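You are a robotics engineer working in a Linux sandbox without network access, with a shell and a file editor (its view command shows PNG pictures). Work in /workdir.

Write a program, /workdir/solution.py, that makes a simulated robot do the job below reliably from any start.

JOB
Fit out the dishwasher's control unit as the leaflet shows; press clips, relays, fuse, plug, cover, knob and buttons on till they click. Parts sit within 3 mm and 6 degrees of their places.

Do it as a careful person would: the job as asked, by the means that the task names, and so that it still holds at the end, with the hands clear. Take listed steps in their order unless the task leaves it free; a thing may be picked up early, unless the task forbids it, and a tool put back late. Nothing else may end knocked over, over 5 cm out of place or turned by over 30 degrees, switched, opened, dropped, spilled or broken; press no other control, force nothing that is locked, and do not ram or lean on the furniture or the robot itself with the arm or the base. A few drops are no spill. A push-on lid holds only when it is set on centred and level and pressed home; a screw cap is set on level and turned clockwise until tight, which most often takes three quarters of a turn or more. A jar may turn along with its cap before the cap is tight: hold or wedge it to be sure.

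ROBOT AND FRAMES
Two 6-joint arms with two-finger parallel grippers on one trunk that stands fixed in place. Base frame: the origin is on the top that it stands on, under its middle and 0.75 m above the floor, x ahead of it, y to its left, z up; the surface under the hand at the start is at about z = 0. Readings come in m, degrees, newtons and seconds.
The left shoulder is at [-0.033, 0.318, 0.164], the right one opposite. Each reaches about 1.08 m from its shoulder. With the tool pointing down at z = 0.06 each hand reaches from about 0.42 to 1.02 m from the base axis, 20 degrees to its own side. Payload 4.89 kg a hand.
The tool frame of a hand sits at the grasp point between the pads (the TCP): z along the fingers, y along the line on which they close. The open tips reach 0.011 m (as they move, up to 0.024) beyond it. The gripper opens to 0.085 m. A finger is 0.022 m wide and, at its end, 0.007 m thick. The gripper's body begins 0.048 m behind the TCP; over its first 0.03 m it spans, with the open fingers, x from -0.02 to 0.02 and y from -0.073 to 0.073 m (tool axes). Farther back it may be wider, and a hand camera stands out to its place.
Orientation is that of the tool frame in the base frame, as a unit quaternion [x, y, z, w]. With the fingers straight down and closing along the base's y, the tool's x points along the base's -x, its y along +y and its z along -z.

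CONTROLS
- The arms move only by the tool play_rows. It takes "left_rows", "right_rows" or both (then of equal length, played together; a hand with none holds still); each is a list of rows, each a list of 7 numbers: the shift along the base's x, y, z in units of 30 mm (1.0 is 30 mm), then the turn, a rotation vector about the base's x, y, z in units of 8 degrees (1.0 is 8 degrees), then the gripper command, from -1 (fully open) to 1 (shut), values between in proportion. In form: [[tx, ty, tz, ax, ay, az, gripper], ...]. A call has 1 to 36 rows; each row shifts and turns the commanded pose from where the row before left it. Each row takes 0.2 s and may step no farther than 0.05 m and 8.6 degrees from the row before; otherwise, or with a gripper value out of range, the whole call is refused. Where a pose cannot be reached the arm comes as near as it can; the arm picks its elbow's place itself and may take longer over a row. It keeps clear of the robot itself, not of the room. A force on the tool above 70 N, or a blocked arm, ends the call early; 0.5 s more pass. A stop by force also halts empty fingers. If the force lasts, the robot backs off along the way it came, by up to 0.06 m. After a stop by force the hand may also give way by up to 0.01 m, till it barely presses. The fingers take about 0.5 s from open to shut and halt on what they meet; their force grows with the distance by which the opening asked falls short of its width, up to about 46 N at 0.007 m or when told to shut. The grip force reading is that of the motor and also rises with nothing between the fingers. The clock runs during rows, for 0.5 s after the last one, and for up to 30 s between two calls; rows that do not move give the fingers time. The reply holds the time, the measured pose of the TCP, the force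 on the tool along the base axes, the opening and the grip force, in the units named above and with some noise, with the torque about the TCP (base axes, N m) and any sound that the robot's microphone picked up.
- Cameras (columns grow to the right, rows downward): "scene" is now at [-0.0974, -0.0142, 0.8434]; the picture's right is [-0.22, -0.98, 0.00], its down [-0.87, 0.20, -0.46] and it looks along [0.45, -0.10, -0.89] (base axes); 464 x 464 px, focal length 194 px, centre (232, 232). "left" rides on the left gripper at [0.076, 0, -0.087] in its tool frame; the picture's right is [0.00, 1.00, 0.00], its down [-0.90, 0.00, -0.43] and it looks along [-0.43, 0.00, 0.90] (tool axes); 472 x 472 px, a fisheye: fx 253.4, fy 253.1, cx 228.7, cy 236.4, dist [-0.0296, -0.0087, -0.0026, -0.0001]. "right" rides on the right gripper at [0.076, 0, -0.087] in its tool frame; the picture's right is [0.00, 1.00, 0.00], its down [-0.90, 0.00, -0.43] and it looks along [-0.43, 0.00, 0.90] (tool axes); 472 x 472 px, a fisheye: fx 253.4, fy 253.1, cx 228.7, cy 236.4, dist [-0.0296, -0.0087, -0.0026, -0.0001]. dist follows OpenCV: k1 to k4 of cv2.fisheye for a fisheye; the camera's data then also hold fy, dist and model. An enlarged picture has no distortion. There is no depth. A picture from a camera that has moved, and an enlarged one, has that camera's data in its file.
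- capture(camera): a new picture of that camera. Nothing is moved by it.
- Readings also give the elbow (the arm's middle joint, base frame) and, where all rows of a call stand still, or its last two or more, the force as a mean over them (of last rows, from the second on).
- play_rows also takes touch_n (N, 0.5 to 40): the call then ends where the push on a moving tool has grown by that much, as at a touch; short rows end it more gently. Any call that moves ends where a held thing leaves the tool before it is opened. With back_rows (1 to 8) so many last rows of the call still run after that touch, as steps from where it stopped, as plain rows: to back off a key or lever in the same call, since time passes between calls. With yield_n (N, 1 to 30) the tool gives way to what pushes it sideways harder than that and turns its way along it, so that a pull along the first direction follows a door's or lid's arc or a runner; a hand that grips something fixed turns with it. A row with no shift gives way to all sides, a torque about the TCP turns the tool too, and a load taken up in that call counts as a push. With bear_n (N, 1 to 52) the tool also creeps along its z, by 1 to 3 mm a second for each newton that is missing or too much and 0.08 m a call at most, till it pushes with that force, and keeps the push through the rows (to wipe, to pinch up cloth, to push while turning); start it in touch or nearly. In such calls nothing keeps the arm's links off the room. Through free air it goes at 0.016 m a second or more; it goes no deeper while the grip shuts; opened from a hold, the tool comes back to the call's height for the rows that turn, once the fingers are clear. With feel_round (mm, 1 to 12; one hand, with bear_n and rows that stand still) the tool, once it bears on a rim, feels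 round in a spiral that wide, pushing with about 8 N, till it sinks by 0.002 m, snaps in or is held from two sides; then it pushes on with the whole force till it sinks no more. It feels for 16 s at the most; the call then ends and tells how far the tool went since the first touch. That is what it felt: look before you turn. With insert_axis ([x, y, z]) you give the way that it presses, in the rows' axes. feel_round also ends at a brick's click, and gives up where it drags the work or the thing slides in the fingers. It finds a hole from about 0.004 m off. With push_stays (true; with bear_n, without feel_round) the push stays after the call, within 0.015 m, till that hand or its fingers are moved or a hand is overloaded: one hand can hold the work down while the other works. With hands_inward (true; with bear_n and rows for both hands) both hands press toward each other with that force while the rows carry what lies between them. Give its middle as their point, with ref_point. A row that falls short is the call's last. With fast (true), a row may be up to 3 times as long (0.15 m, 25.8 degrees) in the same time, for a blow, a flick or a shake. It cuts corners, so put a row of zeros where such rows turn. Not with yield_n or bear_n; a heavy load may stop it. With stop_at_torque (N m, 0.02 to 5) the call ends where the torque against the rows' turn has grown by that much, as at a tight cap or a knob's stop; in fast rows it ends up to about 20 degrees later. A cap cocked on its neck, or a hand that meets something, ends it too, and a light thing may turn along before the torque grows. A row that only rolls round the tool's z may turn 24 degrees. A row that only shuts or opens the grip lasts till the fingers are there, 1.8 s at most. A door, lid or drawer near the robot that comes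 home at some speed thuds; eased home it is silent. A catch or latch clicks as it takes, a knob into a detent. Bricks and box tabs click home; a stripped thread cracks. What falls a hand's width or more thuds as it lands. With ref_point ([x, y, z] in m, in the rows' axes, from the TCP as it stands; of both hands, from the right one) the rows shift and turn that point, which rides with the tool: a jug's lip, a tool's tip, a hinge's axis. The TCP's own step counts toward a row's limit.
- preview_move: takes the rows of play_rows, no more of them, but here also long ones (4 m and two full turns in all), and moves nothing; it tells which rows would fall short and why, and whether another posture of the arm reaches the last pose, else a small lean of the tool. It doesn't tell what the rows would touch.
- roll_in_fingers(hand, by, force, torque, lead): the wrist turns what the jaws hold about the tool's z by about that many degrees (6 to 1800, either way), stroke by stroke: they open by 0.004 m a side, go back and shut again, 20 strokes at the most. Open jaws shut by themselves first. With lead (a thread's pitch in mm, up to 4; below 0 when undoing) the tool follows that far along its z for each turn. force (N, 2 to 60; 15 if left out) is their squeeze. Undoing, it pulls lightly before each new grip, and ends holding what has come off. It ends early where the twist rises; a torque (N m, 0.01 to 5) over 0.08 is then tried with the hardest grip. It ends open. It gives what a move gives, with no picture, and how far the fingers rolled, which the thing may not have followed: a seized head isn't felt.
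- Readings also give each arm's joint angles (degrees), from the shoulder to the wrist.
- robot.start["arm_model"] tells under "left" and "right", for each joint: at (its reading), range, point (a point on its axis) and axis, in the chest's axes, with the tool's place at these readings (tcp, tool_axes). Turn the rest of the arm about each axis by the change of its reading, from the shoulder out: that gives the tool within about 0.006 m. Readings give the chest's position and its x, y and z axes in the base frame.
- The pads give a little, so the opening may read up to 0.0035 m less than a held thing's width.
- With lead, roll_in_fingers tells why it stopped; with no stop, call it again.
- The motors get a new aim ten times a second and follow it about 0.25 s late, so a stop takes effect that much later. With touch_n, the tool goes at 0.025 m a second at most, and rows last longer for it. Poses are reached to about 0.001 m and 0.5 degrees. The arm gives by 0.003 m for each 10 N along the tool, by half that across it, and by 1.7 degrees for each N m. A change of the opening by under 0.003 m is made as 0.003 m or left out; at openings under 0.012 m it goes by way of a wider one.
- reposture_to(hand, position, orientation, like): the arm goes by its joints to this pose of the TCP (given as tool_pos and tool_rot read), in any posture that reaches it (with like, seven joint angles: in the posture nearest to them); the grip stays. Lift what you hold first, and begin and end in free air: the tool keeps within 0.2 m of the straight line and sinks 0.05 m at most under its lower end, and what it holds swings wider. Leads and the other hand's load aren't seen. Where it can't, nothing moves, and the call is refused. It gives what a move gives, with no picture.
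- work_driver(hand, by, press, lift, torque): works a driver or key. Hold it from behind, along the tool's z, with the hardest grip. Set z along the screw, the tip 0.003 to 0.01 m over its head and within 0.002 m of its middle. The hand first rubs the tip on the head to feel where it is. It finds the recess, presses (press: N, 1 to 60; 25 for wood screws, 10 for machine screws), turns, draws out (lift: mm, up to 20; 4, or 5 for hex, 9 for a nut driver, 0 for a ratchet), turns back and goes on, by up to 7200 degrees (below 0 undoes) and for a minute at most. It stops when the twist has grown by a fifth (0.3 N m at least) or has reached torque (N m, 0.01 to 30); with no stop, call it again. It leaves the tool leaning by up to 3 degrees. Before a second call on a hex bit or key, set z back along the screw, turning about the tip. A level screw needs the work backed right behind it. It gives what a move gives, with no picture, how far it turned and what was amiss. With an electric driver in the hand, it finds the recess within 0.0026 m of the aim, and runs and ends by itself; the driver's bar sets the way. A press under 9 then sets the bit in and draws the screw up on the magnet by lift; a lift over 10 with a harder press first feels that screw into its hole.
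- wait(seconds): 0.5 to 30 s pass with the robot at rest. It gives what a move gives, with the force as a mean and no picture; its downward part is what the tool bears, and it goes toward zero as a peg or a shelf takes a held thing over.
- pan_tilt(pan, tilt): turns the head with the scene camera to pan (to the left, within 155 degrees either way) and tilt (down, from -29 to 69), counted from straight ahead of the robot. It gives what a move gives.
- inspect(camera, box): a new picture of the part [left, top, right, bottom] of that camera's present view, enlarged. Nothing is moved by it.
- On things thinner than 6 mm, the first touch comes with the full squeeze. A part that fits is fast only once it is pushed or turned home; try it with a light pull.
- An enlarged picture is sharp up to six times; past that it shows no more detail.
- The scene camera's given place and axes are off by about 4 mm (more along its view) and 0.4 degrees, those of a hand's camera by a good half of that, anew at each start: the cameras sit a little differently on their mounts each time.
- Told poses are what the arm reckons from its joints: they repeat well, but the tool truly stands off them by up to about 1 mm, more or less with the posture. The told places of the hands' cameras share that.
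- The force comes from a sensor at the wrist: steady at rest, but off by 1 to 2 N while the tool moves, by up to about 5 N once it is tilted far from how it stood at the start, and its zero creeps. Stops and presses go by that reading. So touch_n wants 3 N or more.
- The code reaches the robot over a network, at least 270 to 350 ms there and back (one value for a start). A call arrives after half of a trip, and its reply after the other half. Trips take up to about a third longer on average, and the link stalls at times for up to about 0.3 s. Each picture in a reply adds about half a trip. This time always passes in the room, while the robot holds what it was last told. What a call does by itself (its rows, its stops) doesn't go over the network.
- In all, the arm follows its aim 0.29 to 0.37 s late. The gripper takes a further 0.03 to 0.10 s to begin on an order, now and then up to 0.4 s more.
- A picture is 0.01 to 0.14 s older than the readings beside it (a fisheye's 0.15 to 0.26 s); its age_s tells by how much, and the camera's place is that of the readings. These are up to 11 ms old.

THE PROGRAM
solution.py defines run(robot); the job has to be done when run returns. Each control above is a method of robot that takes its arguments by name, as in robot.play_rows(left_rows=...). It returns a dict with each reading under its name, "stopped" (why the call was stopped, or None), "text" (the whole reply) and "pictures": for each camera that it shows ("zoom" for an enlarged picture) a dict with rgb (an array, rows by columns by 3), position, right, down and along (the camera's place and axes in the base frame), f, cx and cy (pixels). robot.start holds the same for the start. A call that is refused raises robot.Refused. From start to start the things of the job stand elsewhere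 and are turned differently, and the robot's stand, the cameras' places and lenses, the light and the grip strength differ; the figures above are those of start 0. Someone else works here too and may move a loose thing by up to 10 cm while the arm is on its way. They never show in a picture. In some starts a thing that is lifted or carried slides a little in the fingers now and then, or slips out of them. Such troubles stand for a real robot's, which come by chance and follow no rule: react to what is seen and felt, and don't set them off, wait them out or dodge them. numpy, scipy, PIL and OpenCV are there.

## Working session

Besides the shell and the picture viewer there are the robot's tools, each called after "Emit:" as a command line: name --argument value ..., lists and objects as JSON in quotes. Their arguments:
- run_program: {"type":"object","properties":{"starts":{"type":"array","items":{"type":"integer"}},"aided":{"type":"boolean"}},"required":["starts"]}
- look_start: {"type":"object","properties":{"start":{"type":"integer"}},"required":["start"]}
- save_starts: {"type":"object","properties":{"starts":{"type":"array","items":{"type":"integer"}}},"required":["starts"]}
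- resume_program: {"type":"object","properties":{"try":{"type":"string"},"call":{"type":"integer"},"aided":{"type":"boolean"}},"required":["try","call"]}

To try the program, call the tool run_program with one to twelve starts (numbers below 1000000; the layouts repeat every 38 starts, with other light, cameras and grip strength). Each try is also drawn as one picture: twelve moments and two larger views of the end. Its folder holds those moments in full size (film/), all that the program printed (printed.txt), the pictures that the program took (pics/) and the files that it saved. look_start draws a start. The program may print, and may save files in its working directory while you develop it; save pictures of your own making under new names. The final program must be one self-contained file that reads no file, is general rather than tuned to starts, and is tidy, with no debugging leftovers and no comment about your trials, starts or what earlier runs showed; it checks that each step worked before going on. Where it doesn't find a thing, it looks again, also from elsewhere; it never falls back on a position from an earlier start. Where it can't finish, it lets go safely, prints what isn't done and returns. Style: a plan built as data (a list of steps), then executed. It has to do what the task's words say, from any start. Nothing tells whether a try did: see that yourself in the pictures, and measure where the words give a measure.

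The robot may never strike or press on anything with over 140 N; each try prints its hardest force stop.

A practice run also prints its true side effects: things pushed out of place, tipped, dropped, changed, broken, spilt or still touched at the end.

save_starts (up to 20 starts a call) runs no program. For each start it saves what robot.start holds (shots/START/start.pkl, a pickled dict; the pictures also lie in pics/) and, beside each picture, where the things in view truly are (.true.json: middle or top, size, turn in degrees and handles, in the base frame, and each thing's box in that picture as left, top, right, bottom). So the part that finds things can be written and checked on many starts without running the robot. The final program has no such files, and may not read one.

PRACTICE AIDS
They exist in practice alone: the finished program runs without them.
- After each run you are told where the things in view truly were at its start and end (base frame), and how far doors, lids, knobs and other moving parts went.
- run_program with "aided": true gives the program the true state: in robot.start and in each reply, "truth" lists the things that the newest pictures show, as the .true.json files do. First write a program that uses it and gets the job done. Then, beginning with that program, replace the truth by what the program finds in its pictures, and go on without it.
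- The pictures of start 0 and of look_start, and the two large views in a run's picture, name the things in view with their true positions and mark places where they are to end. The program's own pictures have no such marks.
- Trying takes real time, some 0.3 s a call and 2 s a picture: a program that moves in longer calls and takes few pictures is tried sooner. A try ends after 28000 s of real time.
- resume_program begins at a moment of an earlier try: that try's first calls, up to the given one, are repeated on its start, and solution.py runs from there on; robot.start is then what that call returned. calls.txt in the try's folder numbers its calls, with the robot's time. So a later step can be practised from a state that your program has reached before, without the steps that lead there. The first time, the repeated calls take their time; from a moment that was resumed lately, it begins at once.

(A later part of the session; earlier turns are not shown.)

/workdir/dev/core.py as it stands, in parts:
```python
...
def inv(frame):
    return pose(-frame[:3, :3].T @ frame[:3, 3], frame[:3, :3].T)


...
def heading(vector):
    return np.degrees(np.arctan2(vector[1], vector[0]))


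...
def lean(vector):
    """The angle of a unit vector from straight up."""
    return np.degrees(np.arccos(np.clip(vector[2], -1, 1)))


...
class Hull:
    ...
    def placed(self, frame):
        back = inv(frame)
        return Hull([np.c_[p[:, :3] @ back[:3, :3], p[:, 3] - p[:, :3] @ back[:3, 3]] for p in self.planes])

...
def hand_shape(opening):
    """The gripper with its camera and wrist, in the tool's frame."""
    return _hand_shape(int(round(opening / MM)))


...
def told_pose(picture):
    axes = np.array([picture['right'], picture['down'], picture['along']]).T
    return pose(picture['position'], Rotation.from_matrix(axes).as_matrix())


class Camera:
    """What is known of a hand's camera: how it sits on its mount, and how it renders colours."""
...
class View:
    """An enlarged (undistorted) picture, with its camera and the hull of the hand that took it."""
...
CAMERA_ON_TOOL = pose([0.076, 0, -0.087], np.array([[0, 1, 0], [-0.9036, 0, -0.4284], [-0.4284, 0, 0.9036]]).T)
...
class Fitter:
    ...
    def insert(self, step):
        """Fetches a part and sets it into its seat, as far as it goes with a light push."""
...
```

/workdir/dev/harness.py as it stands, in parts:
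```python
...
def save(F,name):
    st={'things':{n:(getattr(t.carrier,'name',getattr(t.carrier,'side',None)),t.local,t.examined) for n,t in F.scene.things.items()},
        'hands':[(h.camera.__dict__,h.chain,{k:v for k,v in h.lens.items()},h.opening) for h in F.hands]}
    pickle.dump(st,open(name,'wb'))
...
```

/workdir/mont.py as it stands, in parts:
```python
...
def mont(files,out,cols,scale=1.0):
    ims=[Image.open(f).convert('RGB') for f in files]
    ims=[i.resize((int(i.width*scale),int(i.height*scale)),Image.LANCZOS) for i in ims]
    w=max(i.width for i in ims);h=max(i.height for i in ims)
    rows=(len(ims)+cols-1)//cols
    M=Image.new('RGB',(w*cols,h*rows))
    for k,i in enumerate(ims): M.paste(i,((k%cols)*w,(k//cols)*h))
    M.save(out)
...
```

```bash
cd /workdir && cat src/h_hand.py src/c_shapes.py; sed -n 226,424p runs/037_start178/calls.txt | awk '{printf "%s:%s:%s ", $1,$2,substr($4,1,4)}'; echo; ls runs/037_start178/pics | grep png | tr '\n' ' '; cat mont.py
```

```text
# ------------------------------------------------------------------- hands

HOVER = 0.05
LEEWAY = 0.022  # kept free about a hand and its load on their way
WRIST_RADIUS = 0.07


class Hand(Arm):
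    """An arm that knows the scene: it finds its way, takes pictures, grips and lets go."""

    def __init__(self, robot, side, scene):
        super().__init__(robot, side)
        self.scene, self.camera = scene, Camera()
        self.partner, self.load, self.taken_at, self.width, self.weight = None, None, None, 0.0, 0.0
        self.foot = self.chain.points[0] * [1, 1, 0]
        self.rest = shift(0.40, self.foot[1] * 1.45, 0.32) @ DOWN
        scene.add_arm_foot(self.foot)

    @property
    def frame(self):
        return self.tool

    def reluctance(self, point):
        """Lower for the hand that is better placed to work at a point."""
        resting = apart(self.tool, self.rest)[0] < 0.01
        return np.linalg.norm(point - self.foot) + (0.12 if resting else 0)

    def room(self, tool, opening, obstacles, margin=0):
        """How far the hand is from the obstacles at this pose; negative if it cannot be there."""
        joints = self.chain.solve(tool, margin)
        if joints is None:
            return -1.0
        wrist, reach = self.chain.forward(joints)[1][3:5], WRIST_RADIUS + FAR
        clear = min(thing.shape.distance(apply(inv(thing.frame), wrist), reach)
                    for thing in obstacles if thing not in self.scene.fixtures)
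        return min(clear - WRIST_RADIUS, room_for(hand_shape(opening), tool, obstacles))

    def room_on_way(self, tool, obstacles=None):
        """The room about the hand as it is now, with its load."""
        obstacles = obstacles or self.scene.obstacles()
        if self.load is None:
            return self.room(tool, max(self.opening, self.gap), obstacles)
        return min(self.room(tool, self.gap, obstacles), room_for(self.load.shape, tool @ self.load.local, obstacles))

    def routes(self, goal):
        """Clear ways to a pose: up, across and down, the lowest first."""
        obstacles = self.scene.obstacles()

        def clear(poses, room):
            return all(self.room_on_way(step, obstacles) > room for step in poses)

        ends = [self.room_on_way(end, obstacles) for end in (self.tool, goal)]
        first, last = (min(0.7 * LEEWAY, 0.7 * room, room) - 2 * MM for room in ends)
        for height in min(self.tool[2, 3], goal[2, 3]) + np.array([0, 0.03, 0.06, 0.1, 0.15, 0.22, 0.3]):
            start, end = (shift(z=max(0.0, height - frame[2, 3])) @ frame for frame in (self.tool, goal))
            up, down = straight(self.tool, start), straight(end, goal)
            for outward in (0.0, 0.1):
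                across = self.sweep(start, end)
                if across:
                    bow = np.sin(np.linspace(0, np.pi, len(across) + 1)[1:]) * min(outward, 0.008 * len(across))
                    across = [shift(x=x) @ step for x, step in zip(bow, across)]
                    if clear(across[:-1], LEEWAY) and clear(up, first) and clear(down, last):
                        yield up + across + down

    def make_way(self):
        """Sends the other hand to its rest."""
        other = self.partner
        if apart(other.tool, other.rest)[0] > 0.01:
            other.go(other.rest)

    def travel(self, goal):
        self.make_way()
        self.go(goal)

    def go(self, goal):
        way = next((way for way in itertools.islice(self.routes(goal), 6) if self.reaches(way)), None)
        if way is None:
            raise NoWay(f'the {self.side} hand finds no way')
        self.move(way + [goal] * 2)

    def move(self, poses, **options):
        """Moves through poses where nothing should be met."""
        stopped = self.play(poses, **options)
        self.check_load()
        if stopped:
            raise Trouble(f'the {self.side} hand was stopped: {stopped}')

    def slide(self, goal):
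        self.move(straight(self.tool, goal, 0.02) + [goal] * 2)

    def rise(self):
        self.slide(shift(z=HOVER) @ self.tool)

    def lower(self, goal, beyond=0.0, force=5.0):
        """Lines up with a pose and comes down to it slowly, till a touch; returns how far short of it it is."""
        lined_up, end = shift(z=min(0.03, (self.tool[2, 3] - goal[2, 3]) * 0.7)) @ goal, shift(z=-beyond) @ goal
        self.play(straight(self.tool, lined_up, 4 * MM, 2) + straight(lined_up, end, 4 * MM), touch_n=float(force))
        self.check_load()
        return self.tool[2, 3] - goal[2, 3]

    def bear(self, force):
        """Pushes along the fingers and gives way sideways, so that nothing jams."""
        self.play([self.tool] * 5, bear_n=force, yield_n=2)

    def press(self):
        """Presses harder and harder till it clicks, then eases off."""
        for force in (15, 22, 29, 36, 44, 52, 52):
            if not self.clicked:
                self.bear(force)
        self.bear(2)

    def check_load(self):
        if self.load is not None and self.gap < 0.5 * self.width:
            lost, self.load = self.load, None
            lost.ride_on(None)
            below = hull_of(self.scene.standing(but=[lost])).heights(lost.middle[None])[0]
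            lost.seen_at(shift(z=below - apply(lost.frame, lost.shape.corners)[:, 2].min()) @ lost.frame)
            lost.examined = False
            raise Trouble(f'the {lost.name} slipped out')

    def take(self, thing, grip):
        """Shuts the fingers on a thing, which they centre between them, and lifts it."""
        unloaded = self.force
        self.set_opening(0.0)
        if not -4.5 * MM < self.gap - grip.width < 2.5 * MM:
            self.set_opening(max(self.gap, grip.width) + 8 * MM)
            raise Trouble(f'the fingers did not get hold of the {thing.name}')
        off = apply(inv(self.tool) @ thing.frame, grip.pose[:3, 3])
        thing.carrier, thing.local = self, shift(off[0], 0, off[2]) @ inv(grip.pose)
        self.load, self.taken_at, self.width = thing, self.tool, grip.width
        self.rise()
        self.weight = max(0.0, unloaded[2] - self.force[2])

    def let_go(self, opening):
        self.load.ride_on(None)
        self.load.examined, self.load = False, None
        self.set_opening(opening)
        self.rise()

    def view(self, point, radius, of_load=False):
        """A picture of the ball about a point."""
        hulls = [hand_shape(max(self.gap, 0)).hull.placed(self.tool)]
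        if self.load is not None and not of_load:
            hulls.append(hull_of(thing for thing in self.scene.things.values() if thing.root is self.load))
        return View(self.picture(point, radius), self.camera, Hull.joined(hulls))


# ------------------------------------------------------------------ shapes

PINS = [(-74, -44), (74, -44), (74, 44)]
SHAFTS = {'knob': (-30, -38), 'green button': (18, -38), 'red button': (52, -38)}
SOCKETS = {  # middle, outside, mouth, colour
    'first blue relay': ((-58, 32), (30, 19), (24.6, 12.6), 'blue'),
    'second blue relay': ((-20, 32), (30, 19), (24.6, 12.6), 'blue'),
    'orange relay': ((22, 32), (30, 23), (20.6, 16.6), 'orange'),
    'fuse': ((-58, -8), (26, 15), (21.6, 9.6), 'yellow'),
    'plug': ((60, 4), (18, 22), (12.6, 16.6), 'purple'),
}
CARD_IN_HOUSING = shift(17 * MM, 0, 15 * MM)
COVER_ON_HOUSING = shift(z=20 * MM)
HOUSING_ON_BOARD = shift(-10 * MM, -42 * MM, 9 * MM)


def peg(middle, bottom, top, colour=None):
    """A pin or a shaft with its tapered tip."""
    return [Solid(circle(6.4, *middle), bottom, top - 1.5),
            Solid(circle(6.4, *middle), top - 1.5, top, colour, upper=circle(3.4, *middle), plain=True)]


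def board_shape():
    slots = [(-249.3, 23, 11), (-184.5, 23, 11), (-119.7, 19, 15), (-58, 20, 8)]
    return Shape([Solid(rect(730, 230), 0, 9, 'wood'), Solid(rect(300, 34, -128, 75.5), 9, 17, 'wood')]
                 + [Solid(rect(width, depth, x, 75.5), 17, 17) for x, width, depth in slots]
                 + [Solid(rect(8, 100, x, -40), 9, 17) for x in (-285, -195)], 8)


def leaflet_shape():
    return Shape([Solid(rect(398, 193), 0, 265, 'grey', upper=rect(398, 40, 0, 76.5))], 10)


def housing_shape():
    solids = [Solid(rect(220, 130), 0, 4, 'black', plain=True),
              Solid(rect(27.5, 47, -86.8), 4, 35, rounding=0.5),
              Solid(rect(30, 25.5, -86.8), 4, 37.7, 'yellow', rounding=1.0)]
    for side in (-1, 1):
        solids += [Solid(rect(220, 6, 0, side * 62), 0, 20), Solid(rect(6, 130, side * 107), 0, 20),
                   Solid(rect(202, 2, 0, side * 60), 20, 26, upper=rect(202, 0.8, 0, side * 59.8)),
                   Solid(rect(2, 112, side * 105), 20, 26, upper=rect(0.8, 112, side * 104.8))]
    solids += [Solid(circle(11.6, x + 17, y), 4, 15) for x, y in PINS + [(-74, 44), (0, 10)]]
    return Shape(solids + [solid for x, y in PINS for solid in peg((x + 17, y), 15, 28)], 3, clarity=0.62)


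def card_shape():
    solids = [Solid(rect(170, 112), 0, 2.6, 'green'), Solid(rect(44, 14, 0, -5), 2.6, 24)]
    for middle, outside, mouth, colour in SOCKETS.values():
        solids += [Solid(rect(*outside, *middle), 2.6, 9.6, colour), Solid(rect(*mouth, *middle), 9.6, 9.6)]
    for middle in SHAFTS.values():
        solids += [Solid(rect(12, 12, *middle), 2.6, 9.6, 'black', rounding=0.6)] + peg(middle, 9.6, 53.6)
    return Shape(solids + [Solid(circle(7, *middle), 2.6, 2.6) for middle in PINS], 3)


def cover_shape():
    return Shape([Solid(rect(220, 130), 0, 38, 'white'), Solid(rect(60, 28, 0, 5), 38, 52.5, 'black', rounding=1.3)]
                 + [Solid(circle(10, x + 17, y), 38, 38) for x, y in SHAFTS.values()]
                 + [Solid(rect(2, 30, x, 37), 38, 38) for x in range(-98, -61, 6)], 3)


class Block(Shape):
    """A relay, the fuse or the plug: a rounded body on a black foot."""
    tumbles = True

    def __init__(self, size, foot, colour):
        width, depth, height = size
        super().__init__([Solid(rect(width, depth), 6, height, colour, rounding=1.3),
                          Solid(rect(*foot), 1, 6, 'black'),
                          Solid(rect(foot[0] - 2, foot[1] - 2), 0, 1, 'black', upper=rect(*foot)),
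                          Solid(rect(width - 6, 4), height, height)], 1.2)
        self.size, self.colour = np.array(size) * MM, colour
        steps = np.linspace(-0.4, 0.4, 7)
        levels = 6 + (steps + 0.5) * (height - 6)
        self.core = self.end_core = np.array(list(itertools.product(steps * width, steps * depth, levels))) * MM


class Cap(Shape):
    """A clip, a button or the knob: a round body with a bore from below."""
    tumbles, is_round = True, True

    def __init__(self, diameter, height, colour):
        super().__init__([Solid(circle(diameter), 0, height - 1.5, colour),
                          Solid(circle(diameter), height - 1.5, height, colour, upper=circle(diameter - 3)),
                          Solid(circle(9.2), 0, 0, facing=-1), Solid(circle(6.4), 0, 0, 'black', facing=-1)], 1.0)
        self.size, self.colour = np.array([diameter, diameter, height]) * MM, colour
        self.core = np.linspace([0, 0, 0], [0, 0, height - 1.5], 20) * MM
        self.end_core = at_height(circle(diameter - 4), height / 2)


def tip_reach(opening):
    """How far the finger tips stand beyond the TCP."""
    return -0.03315 + np.sqrt(0.05715 ** 2 - (opening / 2 - 0.0057) ** 2)


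@functools.cache
def _hand_shape(opening):
    half, tip, knuckle = opening / 2, tip_reach(opening * MM) / MM, 63 + 0.12 * opening

    def span(width, inner, outer):
        return rect(width, outer - inner, 0, side * (inner + outer) / 2)

    solids = [Solid(rect(40, 2 * knuckle), -85, -48), Solid(rect(76, 90), -300, -85),
              Solid(rect(70, 36, 66), -120, -82), Solid(rect(26, 50, -42), -124, -84)]
    for side in (-1, 1):
        solids += [Solid(span(22, half, half + 7.5), tip - 9, tip),
                   Solid(span(27, half, half + 31), tip - 45, tip - 9, upper=span(22, half, half + 12)),
                   Solid(span(38, 0, knuckle), -60, tip - 45, upper=span(30, half - 3, half + 31))]
    return Shape(solids, 5)


def hand_shape(opening):
    """The gripper with its camera and wrist, in the tool's frame."""
    return _hand_shape(int(round(opening / MM)))
226:438.6:play 227:438.9:insp 228:442.7:play 229:444.5:play 230:446.5:play 231:446.9:prev 232:451.1:play 233:451.4:insp 234:455.5:play 235:457.4:play 236:459.6:play 237:461.6:play 238:462.0:prev 239:467.8:play 240:468.2:prev 241:472.4:play 242:472.7:insp 243:473.2:prev 244:476.0:play 245:476.4:insp 246:477.0:prev 247:479.8:play 248:480.1:insp 249:480.6:prev 250:483.4:play 251:483.7:insp 252:484.6:prev 253:487.6:play 254:487.9:insp 255:488.4:prev 256:491.2:play 257:491.6:insp 258:492.2:prev 259:492.6:prev 260:492.9:prev 261:497.9:play 262:498.2:insp 263:502.1:play 264:504.1:play 265:506.1:play 266:506.4:prev 267:508.4:play 268:508.7:insp 269:512.4:play 270:514.4:play 271:516.4:play 272:516.8:prev 273:518.8:play 274:522.8:play 275:524.6:play 276:526.6:play 277:527.0:prev 278:532.0:play 279:532.3:insp 280:532.9:prev 281:535.7:play 282:536.0:insp 283:536.9:prev 284:539.9:play 285:540.2:insp 286:540.7:prev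 287:543.5:play 288:543.8:insp 289:544.5:prev 290:548.6:play 291:549.0:insp 292:549.5:insp 293:550.0:prev 294:553.0:play 295:553.4:insp 296:553.8:insp 297:554.3:prev 298:558.5:play 299:558.9:prev 300:562.7:play 301:563.0:insp 302:563.5:insp 303:564.0:prev 304:567.0:play 305:567.3:insp 306:567.8:insp 307:582.0:prev 308:586.9:play 309:587.2:prev 310:591.4:play 311:591.8:insp 312:592.3:prev 313:595.1:play 314:595.4:insp 315:596.0:prev 316:598.8:play 317:599.2:insp 318:599.7:prev 319:602.5:play 320:602.8:insp 321:603.8:prev 322:604.1:prev 323:604.5:prev 324:609.7:play 325:610.0:insp 326:610.6:prev 327:615.4:play 328:615.7:insp 329:616.2:prev 330:619.1:play 331:619.4:insp 332:620.1:prev 333:625.1:play 334:625.5:prev 335:625.8:prev 336:626.3:prev 337:632.3:play 338:632.6:insp 339:634.8:play 340:635.2:prev 341:641.0:play 342:641.3:prev 343:645.5:play 344:645.8:insp 345:646.3:prev 346:649.1:play 347:649.4:insp 348:650.1:prev 349:655.1:play 350:655.4:prev 351:655.8:prev 352:656.2:prev 353:662.2:play 354:662.5:insp 355:666.5:play 356:668.3:play 357:670.3:play 358:670.7:prev 359:672.7:play 360:673.0:insp 361:676.1:play 362:678.1:play 363:678.5:prev 364:680.5:play 365:684.5:play 366:686.3:play 367:688.3:play 368:688.6:prev 369:694.6:play 370:695.0:prev 371:699.2:play 372:699.5:insp 373:700.0:prev 374:702.8:play 375:703.2:insp 376:704.2:prev 377:707.2:play 378:707.5:insp 379:708.0:prev 380:710.8:play 381:711.1:insp 382:711.8:prev 383:712.1:prev 384:712.5:prev 385:717.4:play 386:717.7:insp 387:718.4:prev 388:723.3:play 389:723.6:insp 390:724.1:prev 391:727.0:play 392:727.3:insp 393:728.0:prev 394:728.3:prev 395:728.7:prev 396:733.5:play 397:733.8:insp 398:734.5:prev 399:739.4:play 400:739.7:insp 401:740.2:prev 402:743.0:play 403:743.4:insp 404:744.0:prev 405:744.4:prev 406:744.8:prev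 407:749.8:play 408:750.1:insp 409:754.1:play 410:755.9:play 411:757.9:play 412:758.2:prev 413:760.2:play 414:760.5:insp 415:764.2:play 416:766.2:play 417:768.2:play 418:768.6:prev 419:770.6:play 420:774.7:play 421:776.9:play 422:779.0:play 423:779.3:prev 424:784.9:play 
000_left.png 000_right.png 000_scene.png 006_zoom.png 007_zoom.png 011_zoom.png 012_zoom.png 018_zoom.png 019_zoom.png 023_zoom.png 024_zoom.png 028_zoom.png 038_zoom.png 042_zoom.png 046_zoom.png 050_zoom.png 054_zoom.png 060_zoom.png 064_zoom.png 067_zoom.png 071_zoom.png 075_zoom.png 079_zoom.png 083_zoom.png 087_zoom.png 093_zoom.png 102_zoom.png 114_zoom.png 115_zoom.png 119_zoom.png 120_zoom.png 125_zoom.png 126_zoom.png 130_zoom.png 131_zoom.png 135_zoom.png 138_zoom.png 144_zoom.png 147_zoom.png 153_zoom.png 156_zoom.png 159_zoom.png 163_zoom.png 166_zoom.png 171_zoom.png 178_zoom.png 187_zoom.png 196_zoom.png 199_zoom.png 202_zoom.png 203_zoom.png 207_zoom.png 208_zoom.png 213_zoom.png 214_zoom.png 217_zoom.png 218_zoom.png 224_zoom.png 227_zoom.png 233_zoom.png 239_zoom.png 246_zoom.png 249_zoom.png 255_zoom.png 258_zoom.png 263_zoom.png 270_zoom.png 279_zoom.png 283_zoom.png 286_zoom.png 289_zoom.png 292_zoom.png 295_zoom.png 300_zoom.png 307_zoom.png 319_zoom.png 322_zoom.png 325_zoom.png 328_zoom.png 331_zoom.png 332_zoom.png 335_zoom.png 336_zoom.png 342_zoom.png 343_zoom.png 346_zoom.png 347_zoom.png 352_zoom.png 356_zoom.png 359_zoom.png 362_zoom.png 367_zoom.png 370_zoom.png 373_zoom.png 381_zoom.png 387_zoom.png 390_zoom.png 398_zoom.png 404_zoom.png 417_zoom.png 420_zoom.png 423_zoom.png 426_zoom.png 431_zoom.png 434_zoom.png 437_zoom.png 442_zoom.png 446_zoom.png 449_zoom.png 454_zoom.png 460_zoom.png import sys
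from PIL import Image
def mont(files,out,cols,scale=1.0):
    ims=[Image.open(f).convert('RGB') for f in files]
    ims=[i.resize((int(i.width*scale),int(i.height*scale)),Image.LANCZOS) for i in ims]
    w=max(i.width for i in ims);h=max(i.height for i in ims)
    rows=(len(ims)+cols-1)//cols
    M=Image.new('RGB',(w*cols,h*rows))
    for k,i in enumerate(ims): M.paste(i,((k%cols)*w,(k//cols)*h))
    M.save(out)
if __name__=='__main__':
    mont(sys.argv[4:],sys.argv[1],int(sys.argv[2]),float(sys.argv[3]))
```

```bash
cd /workdir && python - <<'E'
import glob,re
from mont import mont
from PIL import Image,ImageDraw
calls=[int(l.split()[0]) for l in open('runs/037_start178/calls.txt') if 'inspect' in l]
pics=sorted(glob.glob('runs/037_start178/pics/*_zoom.png'))
print(len(calls),len(pics))
m=dict(zip(calls,pics))
sel=[211,219,222,227,233,242,245,262,268,279,360,414]
fs=[]
for c in sel:
    im=Image.open(m[c]).convert('RGB'); ImageDraw.Draw(im).text((4,4),str(c),fill=(255,255,0)); f=f'/tmp/p{c}.png'; im.save(f); fs.append(f)
mont(fs,'/tmp/m178.png',4,0.8)
E
```

```text
108 108
```

View /tmp/m178.png

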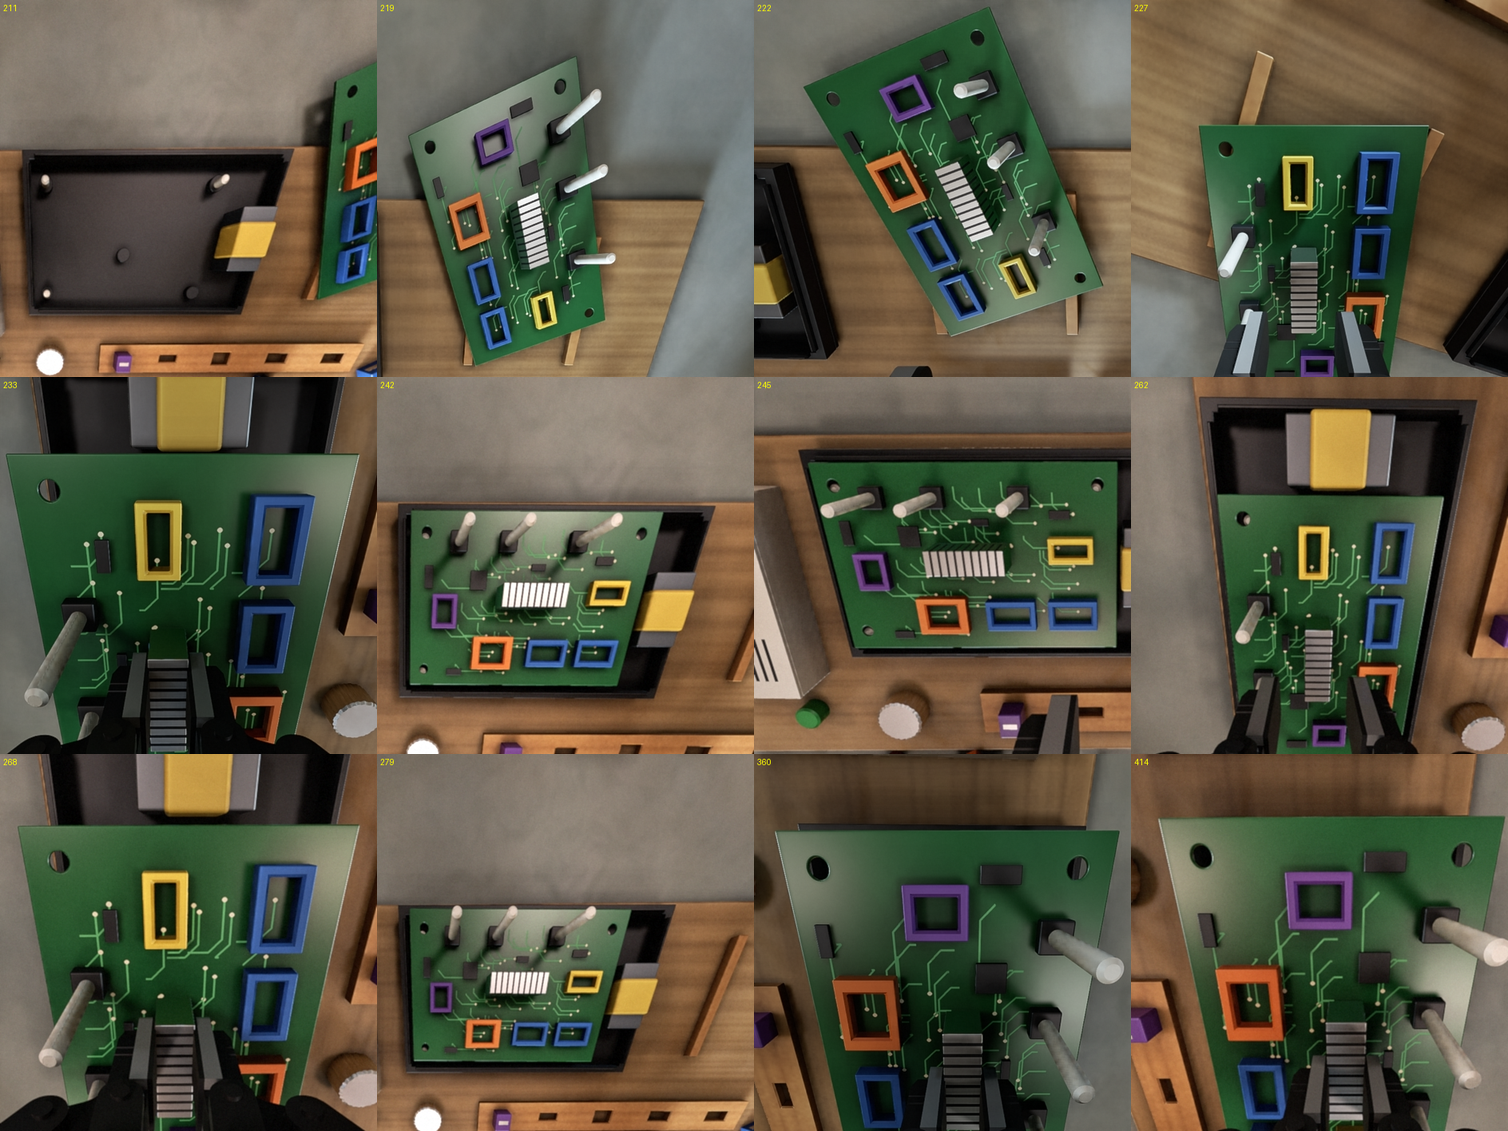

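```bash
cd /workdir && cat src/d_vision.py src/g_scene.py; sed -n 60,123p src/f_arm.py; cat runs/037_start178/pics/233_zoom.json
```

```text
# ------------------------------------------------------------------ vision

def told_pose(picture):
    axes = np.array([picture['right'], picture['down'], picture['along']]).T
    return pose(picture['position'], Rotation.from_matrix(axes).as_matrix())


class Camera:
    """What is known of a hand's camera: how it sits on its mount, and how it renders colours."""

    def __init__(self):
        self.mount_error, self.grey, self.hue_shift = np.eye(4), np.full(3, 100.0), 0.0

    def hsv(self, rgb):
        hsv = cv2.cvtColor(np.float32(rgb / self.grey), cv2.COLOR_RGB2HSV)
        hsv[..., 0] = (hsv[..., 0] + self.hue_shift + 30) % 360 - 30
        return hsv

    def balance(self, views):
        """Takes the grey table and the wooden board in the views as colour references."""
        pixels = np.vstack([view.rgb[::4, ::4].reshape(-1, 3) for view in views])
        dull = (np.ptp(pixels, axis=1) < 0.3 * pixels.max(1)) & (pixels.mean(1) > 40)
        self.grey, self.hue_shift = np.median(pixels[dull], axis=0), 0.0
        hue, saturation, value = self.hsv(pixels[None])[0].T
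        self.hue_shift = 31 - np.median(hue[(np.abs(hue - 31) < 15) & (saturation > 0.3) & (value > 0.8)])


class View:
    """An enlarged (undistorted) picture, with its camera and the hull of the hand that took it."""

    def __init__(self, picture, camera, hand):
        self.rgb = np.asarray(picture['rgb'], np.float32)
        self.camera, self.hand, self.screen = camera, hand, hand
        self.told = told_pose(picture)
        self.focal = float(picture['f'])
        self.centre = np.array([picture['cx'], picture['cy']]) - 0.5
        self.tone = cv2.GaussianBlur(np.sqrt(self.rgb + 12) * 16, (0, 0), 0.8)

    def signs(self):
        """Per pixel: how well it fits each colour, then the doubled direction of an edge through it."""
        hsv = self.camera.hsv(cv2.GaussianBlur(self.rgb, (0, 0), 1.0))
        softness = np.float32([3, 0.12, 0.3])
        colours = [np.clip(np.minimum(hsv - low, high - hsv) / softness + 0.5, 0, 1).prod(2)
                   for low, high in np.float32(list(COLOURS.values())).transpose(0, 2, 1)]
        dx, dy = (cv2.Sobel(self.tone, -1, *order, scale=1 / 8) for order in ((1, 0), (0, 1)))
        doubled = np.dstack([(dy * dy - dx * dx).sum(2), -2 * (dx * dy).sum(2)])
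        strength = np.clip((np.sqrt(np.linalg.norm(doubled, axis=2)) - 1.8) / 4, 0, 1)
        thin = cv2.Canny(np.int16(dx * 100), np.int16(dy * 100), 100, 120, L2gradient=True) > 0
        return np.dstack(colours + [unit(doubled) * (strength * thin)[..., None]])

    def past(self, hull):
        """Tells the view what else is in the way, beside the hand."""
        self.screen = Hull.joined([self.hand, hull])
        return self

    @property
    def pose(self):
        return self.told @ self.camera.mount_error

    @property
    def eye(self):
        return self.pose[:3, 3]

    def project(self, points):
        local = apply(inv(self.pose), points)
        return local[..., :2] / np.maximum(local[..., 2:], 1e-3) * self.focal + self.centre

    def shows(self, points, border=4):
        pixels = self.project(points)
        inside = ((pixels > border) & (pixels < np.array(self.rgb.shape[1::-1]) - 1 - border)).all(-1)
        inside[inside] = ~self.screen.hides(points[inside], self.eye, skin=-1.0 * MM)
        return inside

    def pixel_size(self, points):
        return (points - self.eye) @ self.pose[:3, 2] / self.focal

    def edge_normals(self, points, ways):
        along = unit(self.project(points + ways * MM) - self.project(points))
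        return np.c_[-along[:, 1], along[:, 0]]

    def find_edges(self, points, ways, reach):
        """For each model edge point: the pixel of the best image edge near it, its normal and its strength."""
        pixels, normals = self.project(points), self.edge_normals(points, ways)
        span = max(reach / np.median(self.pixel_size(points)), 2.0)
        steps = np.arange(-np.ceil(span) - 1.5, np.ceil(span) + 1.6, 0.5)
        profile = 0
        for aside in (-1.5, 0, 1.5):
            grid = (pixels + aside * normals[:, ::-1] * [1, -1])[:, None] + normals[:, None] * steps[:, None]
            profile += cv2.remap(self.tone, *np.float32(grid).transpose(2, 0, 1), cv2.INTER_LINEAR,
                                 borderMode=cv2.BORDER_REPLICATE) / 3
        slope, steps = np.linalg.norm(profile[:, 2:] - profile[:, :-2], axis=2), steps[1:-1]
        peaks = np.where((slope[:, 1:-1] >= slope[:, :-2]) & (slope[:, 1:-1] > slope[:, 2:]), slope[:, 1:-1], 0)
        best = np.argmax(np.sqrt(peaks) * np.exp(-0.5 * (steps[1:-1] / span) ** 2), axis=1)
        rows = np.arange(len(points))
        before, peak, after = (slope[rows, best + k] for k in range(3))
        offset = steps[best + 1] + 0.25 * np.clip((after - before) / np.maximum(2 * peak - before - after, 1e-6), -1, 1)
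        return pixels + normals * offset[:, None], normals, np.clip((peaks[rows, best] - 2.0) / 5.0, 0, 1)


def match_edges(shape, frame, view, reach):
    """The model's visible edge points, paired with the edges that the view shows near them."""
    seen, points = shape.edges_facing(apply(inv(frame), view.eye))
    seen[seen] = view.shows(apply(frame, points[seen]))
    if seen.sum() < 6:
        return None
    world = apply(frame, points[seen])
    found, normals, strength = view.find_edges(world, shape.edges[seen, 3:6] @ frame[:3, :3].T, reach)
    return points[seen], found, normals * view.pixel_size(world)[:, None], strength


def refine(shape, frame, views, reaches=(3, 2, 1.2, 0.8, 0.6), stiff=(0, 0, 0, 0, 0, 0), axes=np.eye(3),
           calibrate=False):
    """Fits a pose to the edges in the views; returns it with the share of edges that agree.

    stiff holds the shifts along, and the turns about, the axes to the first guess
    (1 is nearly fixed). With calibrate, the mount error of the views' camera is
    fitted too. Each view may also lie a little aside, since an arm knows its place only so well.
    """
    pivot, start = pose(apply(frame, shape.middle), axes), frame
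    scale = np.r_[[MM] * 3, [MM / shape.radius] * 3, [MM] * 3, [MM / 0.2] * 3, [MM] * 2 * len(views)]
    prior = np.r_[np.array(stiff) * 40 + 0.05, [0.3] * 6, [4.0] * 2 * len(views)]
    free = np.flatnonzero([True] * 6 + [calibrate] * 6 + [len(views) > 1] * 2 * len(views))
    mounts, state, agree = [view.camera.mount_error for view in views], np.zeros(len(prior)), 0.0

    def unpack(values):
        """The thing's pose as each view's camera, where it is told to be, sees it."""
        values = values * scale
        placed = pivot @ twist(values[:6]) @ inv(pivot) @ start
        cameras = [view.told @ mount @ twist(values[6:12]) @ shift(*aside)
                   for view, mount, aside in zip(views, mounts, values[12:].reshape(-1, 2))]
        return placed, [view.pose @ inv(camera) @ placed for view, camera in zip(views, cameras)]

    def misfit(values):
        return np.concatenate([((view.project(apply(seen, match[0])) - match[1]) * match[2]).sum(1)
                               for view, seen, match in zip(views, unpack(values)[1], matches) if match]) / MM

    for reach in reaches:
        matches = [match_edges(shape, seen, view, reach * MM) for view, seen in zip(views, unpack(state)[1])]
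        if not any(matches):
            return start, 0.0
        strength = np.concatenate([match[3] for match in matches if match])
        error = misfit(state)
        jacobian = np.array([misfit(state + 0.01 * step) - error for step in np.eye(len(state))[free]]).T / 0.01
        change = np.zeros(len(free))
        for _ in range(5):
            weight = strength / (1 + ((error + jacobian @ change) / (0.4 * reach)) ** 2) ** 2
            normal = jacobian.T @ (jacobian * weight[:, None]) + np.diag(prior[free] ** 2)
            change = -np.linalg.solve(normal, jacobian.T @ (error * weight) + (prior ** 2 * state)[free])
        state[free] += change
        agree = np.mean(strength * np.exp(-0.5 * ((error + jacobian @ change) / max(0.4, 0.5 * reach)) ** 2))
    if calibrate:
        views[0].camera.mount_error = mounts[0] @ twist((state * scale)[6:12])
    frame = unpack(state)[0]
    return headed(frame, start[:3, 0]) if shape.is_round else frame, agree / shape.clarity


# ------------------------------------------------------------------- scene

FAR = 0.04  # wider gaps than this are not told apart


class Thing:
    """A thing and where it is: on the table, in a hand, or fitted to another thing."""

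    def __init__(self, name, shape, frame=None, carrier=None):
        self.name, self.shape = name, shape
        self.carrier, self.local = carrier, frame
        self.examined, self.clicked, self.guesses = False, False, []
        self.rest_height = np.inf  # where it stands level on the board, which is known better than it can be seen

    @property
    def frame(self):
        return self.local if self.carrier is None else self.carrier.frame @ self.local

    @property
    def middle(self):
        return apply(self.frame, self.shape.middle)

    @property
    def held(self):
        return self.carrier.held if isinstance(self.carrier, Thing) else self.carrier is not None

    @property
    def root(self):
        return self.carrier.root if isinstance(self.carrier, Thing) else self

    def ride_on(self, carrier):
        """From now on the thing moves with this hand or thing, or with none."""
        frame, self.carrier = self.frame, carrier
        self.local = frame if carrier is None else inv(carrier.frame) @ frame

    def seen_at(self, frame):
        """Takes a new pose; what the thing is fitted to goes along."""
        if isinstance(self.carrier, Thing):
            self.carrier.seen_at(frame @ inv(self.local))
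        elif self.carrier is not None:
            self.local = inv(self.carrier.frame) @ frame
        elif abs(frame[2, 3] - self.rest_height) < 3 * MM and lean(frame[:3, 2]) < 1.2:
            self.local = shift(z=self.rest_height - frame[2, 3]) @ frame
        else:
            self.local = frame


def room_for(shape, frame, obstacles):
    """How far a shape at this pose is from the obstacles, at least."""
    points, middle, least = apply(frame, shape.probes), apply(frame, shape.middle), FAR
    for thing in obstacles:
        if np.linalg.norm(thing.middle - middle) < thing.shape.radius + shape.radius + least:
            there = thing.frame
            least = thing.shape.distance(apply(inv(there), points), least)
            least = shape.distance(apply(inv(frame) @ there, thing.shape.probes), least)
    return least


def hull_of(things):
    return Hull.joined([thing.shape.hull.placed(thing.frame) for thing in things])


def lattice(xs, ys, step):
    """Rows (x, y, 0) that cover the ranges, and how many there are along x and along y."""
    x, y = np.meshgrid(np.arange(*xs, step), np.arange(*ys, step), indexing='ij')
    return np.c_[x.ravel(), y.ravel(), np.zeros(x.size)], x.shape


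class Scene:
    """The things on the table, as far as they are known."""

    def __init__(self, shapes):
        self.things = {name: Thing(name, shape) for name, shape in shapes.items()}
        self.board = self.things['board']
        self.things['housing'].rest_height = HOUSING_ON_BOARD[2, 3]
        self.kept_free = Thing('place', shapes['housing'], HOUSING_ON_BOARD, self.board)
        self.table = Thing('table', Shape([Solid(rect(2000, 2000), -50, 0, plain=True)], 8), np.eye(4))
        self.fixtures = []
        beyond_ends = [Solid(rect(300, 500, side * 535, 50), 0, 65, plain=True) for side in (-1, 1)]
        self.clutter = Thing('clutter', Shape(beyond_ends, 8), np.eye(4), self.board)

    def __getitem__(self, name):
        return self.things[name]

    def add_arm_foot(self, point):
        self.fixtures.append(Thing('arm', Shape([Solid(circle(190), 0, 230, plain=True)], 8), shift(*point[:2])))

    def standing(self, but=()):
        """All that is known to stand on the table."""
        known = [thing for thing in self.things.values() if thing.local is not None and not thing.held]
        return [thing for thing in known + self.fixtures if thing not in but]

    def obstacles(self, but=(), wary=True):
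        """What a hand can run into; if wary, also whatever may lie beyond the board's ends."""
        wary = wary and self.board.local is not None
        return self.standing(but) + [self.table] + ([self.clutter] if wary else [])

    def free_spots(self, but, count=14):
        """Points on the board or the table with most level room about them."""
        step = 5 * MM
        points, size = lattice((-0.385, 0.385), (-0.21, 0.17), step)
        points = apply(self.board.frame, points)
        points[:, 2] = hull_of(self.standing(but) + [self.kept_free]).heights(points)
        taken = np.float32(points[:, 2] > self.board.frame[2, 3] + 10 * MM).reshape(size)
        on_board = (points[:, 2] > 4 * MM).reshape(size)

        def away_from(mask):
            return cv2.distanceTransform(np.pad(np.uint8(mask == 0), 1), cv2.DIST_L2, 5)[1:-1, 1:-1] * step

        room = np.minimum(away_from(taken), 2 * np.where(on_board, away_from(~on_board), away_from(on_board))).ravel()
        cramped = points[:, 0] < 0.2
        for arm in self.fixtures:
            cramped |= np.linalg.norm((points - arm.middle)[:, :2], axis=1) < 0.32
        room[cramped] = np.minimum(room[cramped] * 0.7, 0.035)
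        spots = []
        for i in np.argsort(-room):
            if len(spots) < count and room[i] > 0.03 and all(np.linalg.norm(points[i] - s) > 0.04 for s in spots):
                spots.append(points[i])
        return spots
    def __init__(self, robot, side):
        self.robot, self.side = robot, side
        self.chain = Chain(robot.start['arm_model'][side], np.array(robot.start['chest position']))
        self.lens = robot.start['pictures'][side]
        self.opening, self.clicked = WIDEST, False
        self.note(robot.start)

    def note(self, reply):
        self.reply = reply
        self.tool = pose(reply[self.side + '_tool_pos'], Rotation.from_quat(reply[self.side + '_tool_rot']).as_matrix())
        self.joints = np.array(reply[self.side + '_joint angles'])[self.chain.used]
        self.gap = reply[self.side + '_finger_gap']
        self.force = np.array(reply[self.side + '_force'])
        self.clicked = self.clicked or any(sound in str(reply.get('heard')) for sound in ('snap', 'click'))

    def rows(self, poses):
        steps = [between(a, b) for a, b in zip([self.tool] + poses, poses)]
        grip = float(np.clip(1 - 2 * self.opening / WIDEST, -1, 1))
        return {self.side + '_rows': [[*(gap / 0.03).tolist(), *(spin / 8).tolist(), grip] for gap, spin in steps]}

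    def play(self, poses, **options):
        """Moves through the poses; returns why it was stopped, if it was."""
        poses = [step for start, end in zip([self.tool] + poses, poses) for step in straight(start, end, 0.045, 8)]
        for first in range(0, len(poses), 36):
            self.note(self.robot.play_rows(**self.rows(poses[first:first + 36]), **options))
            if self.reply['stopped']:
                break
        return self.reply['stopped']

    def reaches(self, poses):
        """Whether the robot itself says that it can move through the poses."""
        every = int(np.ceil(len(poses) / 36))
        try:
            return 'every row is in reach' in self.robot.preview_move(**self.rows(poses[::-every][::-1]))
        except self.robot.Refused:
            return False

    def sweep(self, start, goal):
        """The poses from start to goal, turning the way round that the wrist allows."""
        first, last = self.chain.solve(start, margin=-5), self.chain.solve(goal)
        if first is None or last is None:
            return None
        if np.array_equal(start[:3, :3], self.tool[:3, :3]):
            first[5] += 360 * round((self.joints[5] - first[5]) / 360)
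        way = np.linspace(0, 1, 2 + int(np.abs(last - first).max() / 30))[1:-1]
        stops = [start] + [pose(start[:3, 3] * (1 - t) + goal[:3, 3] * t,
                                self.chain.forward(first + t * (last - first))[0][:3, :3]) for t in way] + [goal]
        return [step for a, b in zip(stops, stops[1:]) for step in straight(a, b)]

    def set_opening(self, opening):
        self.opening = opening
        self.play([self.tool] * 3)

    def picture(self, point, radius):
        """An enlarged picture of the ball about a point."""
        local = apply(inv(self.tool @ CAMERA_ON_TOOL), point)
        ball = local + radius * np.vstack([np.eye(3), -np.eye(3)])
        off_axis = np.arctan2(np.hypot(ball[:, 0], ball[:, 1]), ball[:, 2])[:, None]
        bent = off_axis * (1 + self.lens['dist'][0] * off_axis ** 2 + self.lens['dist'][1] * off_axis ** 4)
        pixels = unit(ball[:, :2]) * bent * self.lens['f'] + [self.lens['cx'], self.lens['cy']]
        width = len(self.lens['rgb'])
        size = int(np.clip(np.ptp(pixels, axis=0).max(), width / 6, width * 0.7))
        left, top = np.clip((pixels.min(0) + pixels.max(0) - size) / 2, 0, width - size).astype(int).tolist()
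        return self.robot.inspect(camera=self.side, box=[left, top, left + size, top + size])['pictures']['zoom']
{"position": [0.2163, -0.1392, 0.1818], "right": [-0.9591, 0.283, 0.0143], "down": [0.2562, 0.8443, 0.4707], "along": [0.1212, 0.455, -0.8822], "f": 302.7, "cx": 414.1, "cy": 371.8, "age_s": 0.177}
```

```bash
cd /workdir && cat > dev/pics.py <<'E'
"""dev only: views from the pictures of an unaided run, by call number"""
import sys,glob,json
sys.path.insert(0,'/workdir/dev')
from core import *
from PIL import Image
np.set_printoptions(suppress=True,linewidth=200,precision=2)
def load(run):
    calls=[int(l.split()[0]) for l in open(f'/workdir/runs/{run}/calls.txt') if 'inspect' in l]
    return dict(zip(calls,sorted(glob.glob(f'/workdir/runs/{run}/pics/*_zoom.png'))))
def view(m,c,cam,gap=0.04):
    p=json.load(open(m[c][:-3]+'json')); p['rgb']=np.array(Image.open(m[c]).convert('RGB'))
    tool=told_pose(p)@inv(CAMERA_ON_TOOL)
    v=View(p,cam,hand_shape(gap).hull.placed(tool)); v.tool=tool; return v
E
cat > /tmp/a.py <<'E'
import sys; sys.path.insert(0,'/workdir/dev')
from pics import *
m=load('037_start178'); cam=Camera()
for c in m:
    if c<70 or c>190:
        v=view(m,c,cam); print(c,(v.tool[:3,3]*1000).round(),round(heading(v.tool[:3,0])),round(lean(-v.tool[:3,2]),1),end=' | ')
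E
python /tmp/a.py; cat dev/show.py
```

```text
5 [ 379. -421.  319.] -180 0.0 | 6 [ 379. -421.  319.] -180 0.0 | 9 [ 379. -200.  318.] -180 0.0 | 10 [ 379. -200.  318.] -180 0.0 | 15 [380. 251. 320.] -180 0.0 | 16 [380. 251. 320.] -180 0.0 | 19 [381.  30. 320.] -180 0.0 | 20 [381.  30. 320.] -180 0.0 | 23 [242.  56. 140.] -180 24.9 | 32 [242. 256. 193.] -180 24.9 | 35 [286. 104. 152.] 180 21.9 | 38 [211. 184. 168.] -180 15.2 | 41 [268. 146. 168.] -110 0.0 | 44 [269. 141. 168.] 110 0.0 | 49 [ 280. -410.  131.] -180 25.1 | 52 [ 280. -235.  131.] 180 25.0 | 55 [ 325. -362.  145.] -180 21.6 | 58 [ 248. -283.  158.] -180 14.7 | 61 [ 307. -322.  160.] -110 0.5 | 64 [ 306. -322.  160.] 110 0.1 | 67 [ 293. -126.  199.] 180 0.0 | 191 [ 394. -161.  205.] -180 0.0 | 194 [296.   3. 204.] -180 0.0 | 199 [238. -62.  99.] -106 2.8 | 205 [328. -70.  92.] 90 0.6 | 211 [ 364. -153.  202.] 180 0.0 | 214 [267.  12. 203.] -180 0.0 | 219 [319.  62. 213.] 180 0.1 | 222 [222. 227. 212.] -180 0.0 | 227 [225. 151. 100.] 20 0.0 | 233 [260. -81. 109.] 90 0.0 | 242 [ 360. -170.  232.] -180 0.0 | 245 [263.  -5. 232.] 180 0.0 | 248 [ 361. -152.  197.] 180 0.3 | 251 [263.  13. 197.] -180 0.0 | 254 [ 357. -167.  234.] 180 0.3 | 257 [260.  -3. 233.] -180 0.0 | 262 [256. -78. 121.] 90 0.2 | 268 [258. -78. 108.] 90 0.0 | 279 [ 359. -151.  198.] 180 0.0 | 282 [262.  13. 198.] -180 0.2 | 285 [ 362. -165.  233.] 180 0.0 | 288 [264.  -0. 233.] -180 0.0 | 291 [ 379. -420.  320.] 180 0.3 | 292 [ 379. -420.  320.] 180 0.4 | 295 [ 379. -201.  320.] -180 0.0 | 296 [ 379. -201.  320.] -180 0.0 | 301 [381. 251. 320.] -180 0.0 | 302 [381. 251. 320.] -180 0.0 | 305 [381.  31. 320.] -180 0.0 | 306 [381.  31. 320.] -180 0.0 | 311 [ 360. -168.  234.] 180 0.0 | 314 [263.  -3. 235.] -180 0.5 | 317 [ 359. -153.  198.] 180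 0.2 | 320 [262.  13. 198.] 180 0.0 | 325 [256. -80. 122.] -90 0.5 | 328 [ 356. -167.  234.] 180 0.0 | 331 [259.  -2. 234.] -180 0.0 | 338 [256. -80. 122.] 90 0.2 | 344 [ 356. -165.  233.] 180 0.1 | 347 [259.  -2. 234.] -180 0.0 | 354 [254. -77. 122.] -90 0.2 | 360 [258. -79. 109.] -90 0.4 | 372 [ 360. -151.  198.] -180 0.3 | 375 [262.  13. 198.] 180 0.3 | 378 [ 357. -170.  232.] -180 0.2 | 381 [260.  -6. 232.] 180 0.0 | 386 [251. -78. 121.] 90 0.5 | 389 [ 353. -167.  234.] 180 0.3 | 392 [255.  -3. 233.] -180 0.0 | 397 [252. -79. 121.] 90 0.1 | 400 [ 353. -167.  233.] -180 0.0 | 403 [256.  -3. 233.] -180 0.3 | 408 [252. -80. 121.] -90 0.3 | 414 [258. -81. 107.] -91 0.0 | import sys,pickle,json,glob,time; sys.path.insert(0,'/workdir/dev')
from core import *
from PIL import Image
np.set_printoptions(suppress=True,linewidth=200,precision=2)
def rundir(r):
    return glob.glob(f'/workdir/runs/{r}*')[0] if not r.startswith('/') else r
def zooms(r): return sorted(glob.glob(rundir(r)+'/pics/*_zoom.png'),key=lambda f:int(f.split('/')[-1].split('_')[0]))
def load_pic(f):
    d=json.load(open(f[:-4]+'.json')); d['rgb']=np.array(Image.open(f).convert('RGB')); return d
def draw(view,items,scale=1.5):
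    im=cv2.resize(np.uint8(view.rgb),None,fx=scale,fy=scale,interpolation=cv2.INTER_CUBIC)
    for shape,frame in items:
        m=match_edges(shape,frame,view,.6*MM)
        if m is None: continue
        px=view.project(apply(frame,m[0])); e=np.abs(((px-m[1])*m[2]).sum(1))/MM
        for p,s,d in zip(px,m[3],e):
            c=(0,255,0) if s>.5 and d<.45 else (255,255,0) if d<.45 and s>0 else (255,0,0)
            cv2.circle(im,tuple(np.int32(((p+.5)*scale-.5)*16)),14,c,-1,cv2.LINE_AA,4)
    return im
def sheet(ims,cols,out='/workdir/v/a.png'):
    h=max(i.shape[0] for i in ims); w=max(i.shape[1] for i in ims)
    M=np.zeros((h*((len(ims)+cols-1)//cols),w*cols,3),np.uint8)
    for k,i in enumerate(ims): M[k//cols*h:k//cols*h+i.shape[0],k%cols*w:k%cols*w+i.shape[1]]=i
    cv2.imwrite(out,M[...,::-1])
def records(r):
    out=[]; f=open(rundir(r)+'/views.pkl','rb')
    while True:
        try: out.append(pickle.load(f))
        except EOFError: return out
SH=all_shapes()
def views(r,rec,first=None):
    z=zooms(r); out=[]; first=first or 0
    for idx,c,hand,screen,tool in rec['views']:
        cam=Camera(); cam.__dict__.update(c); v=View(load_pic(z[idx+first]),cam,Hull(hand)); v.screen=Hull(screen); v.tool=tool; out.append(v)
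    return out
```

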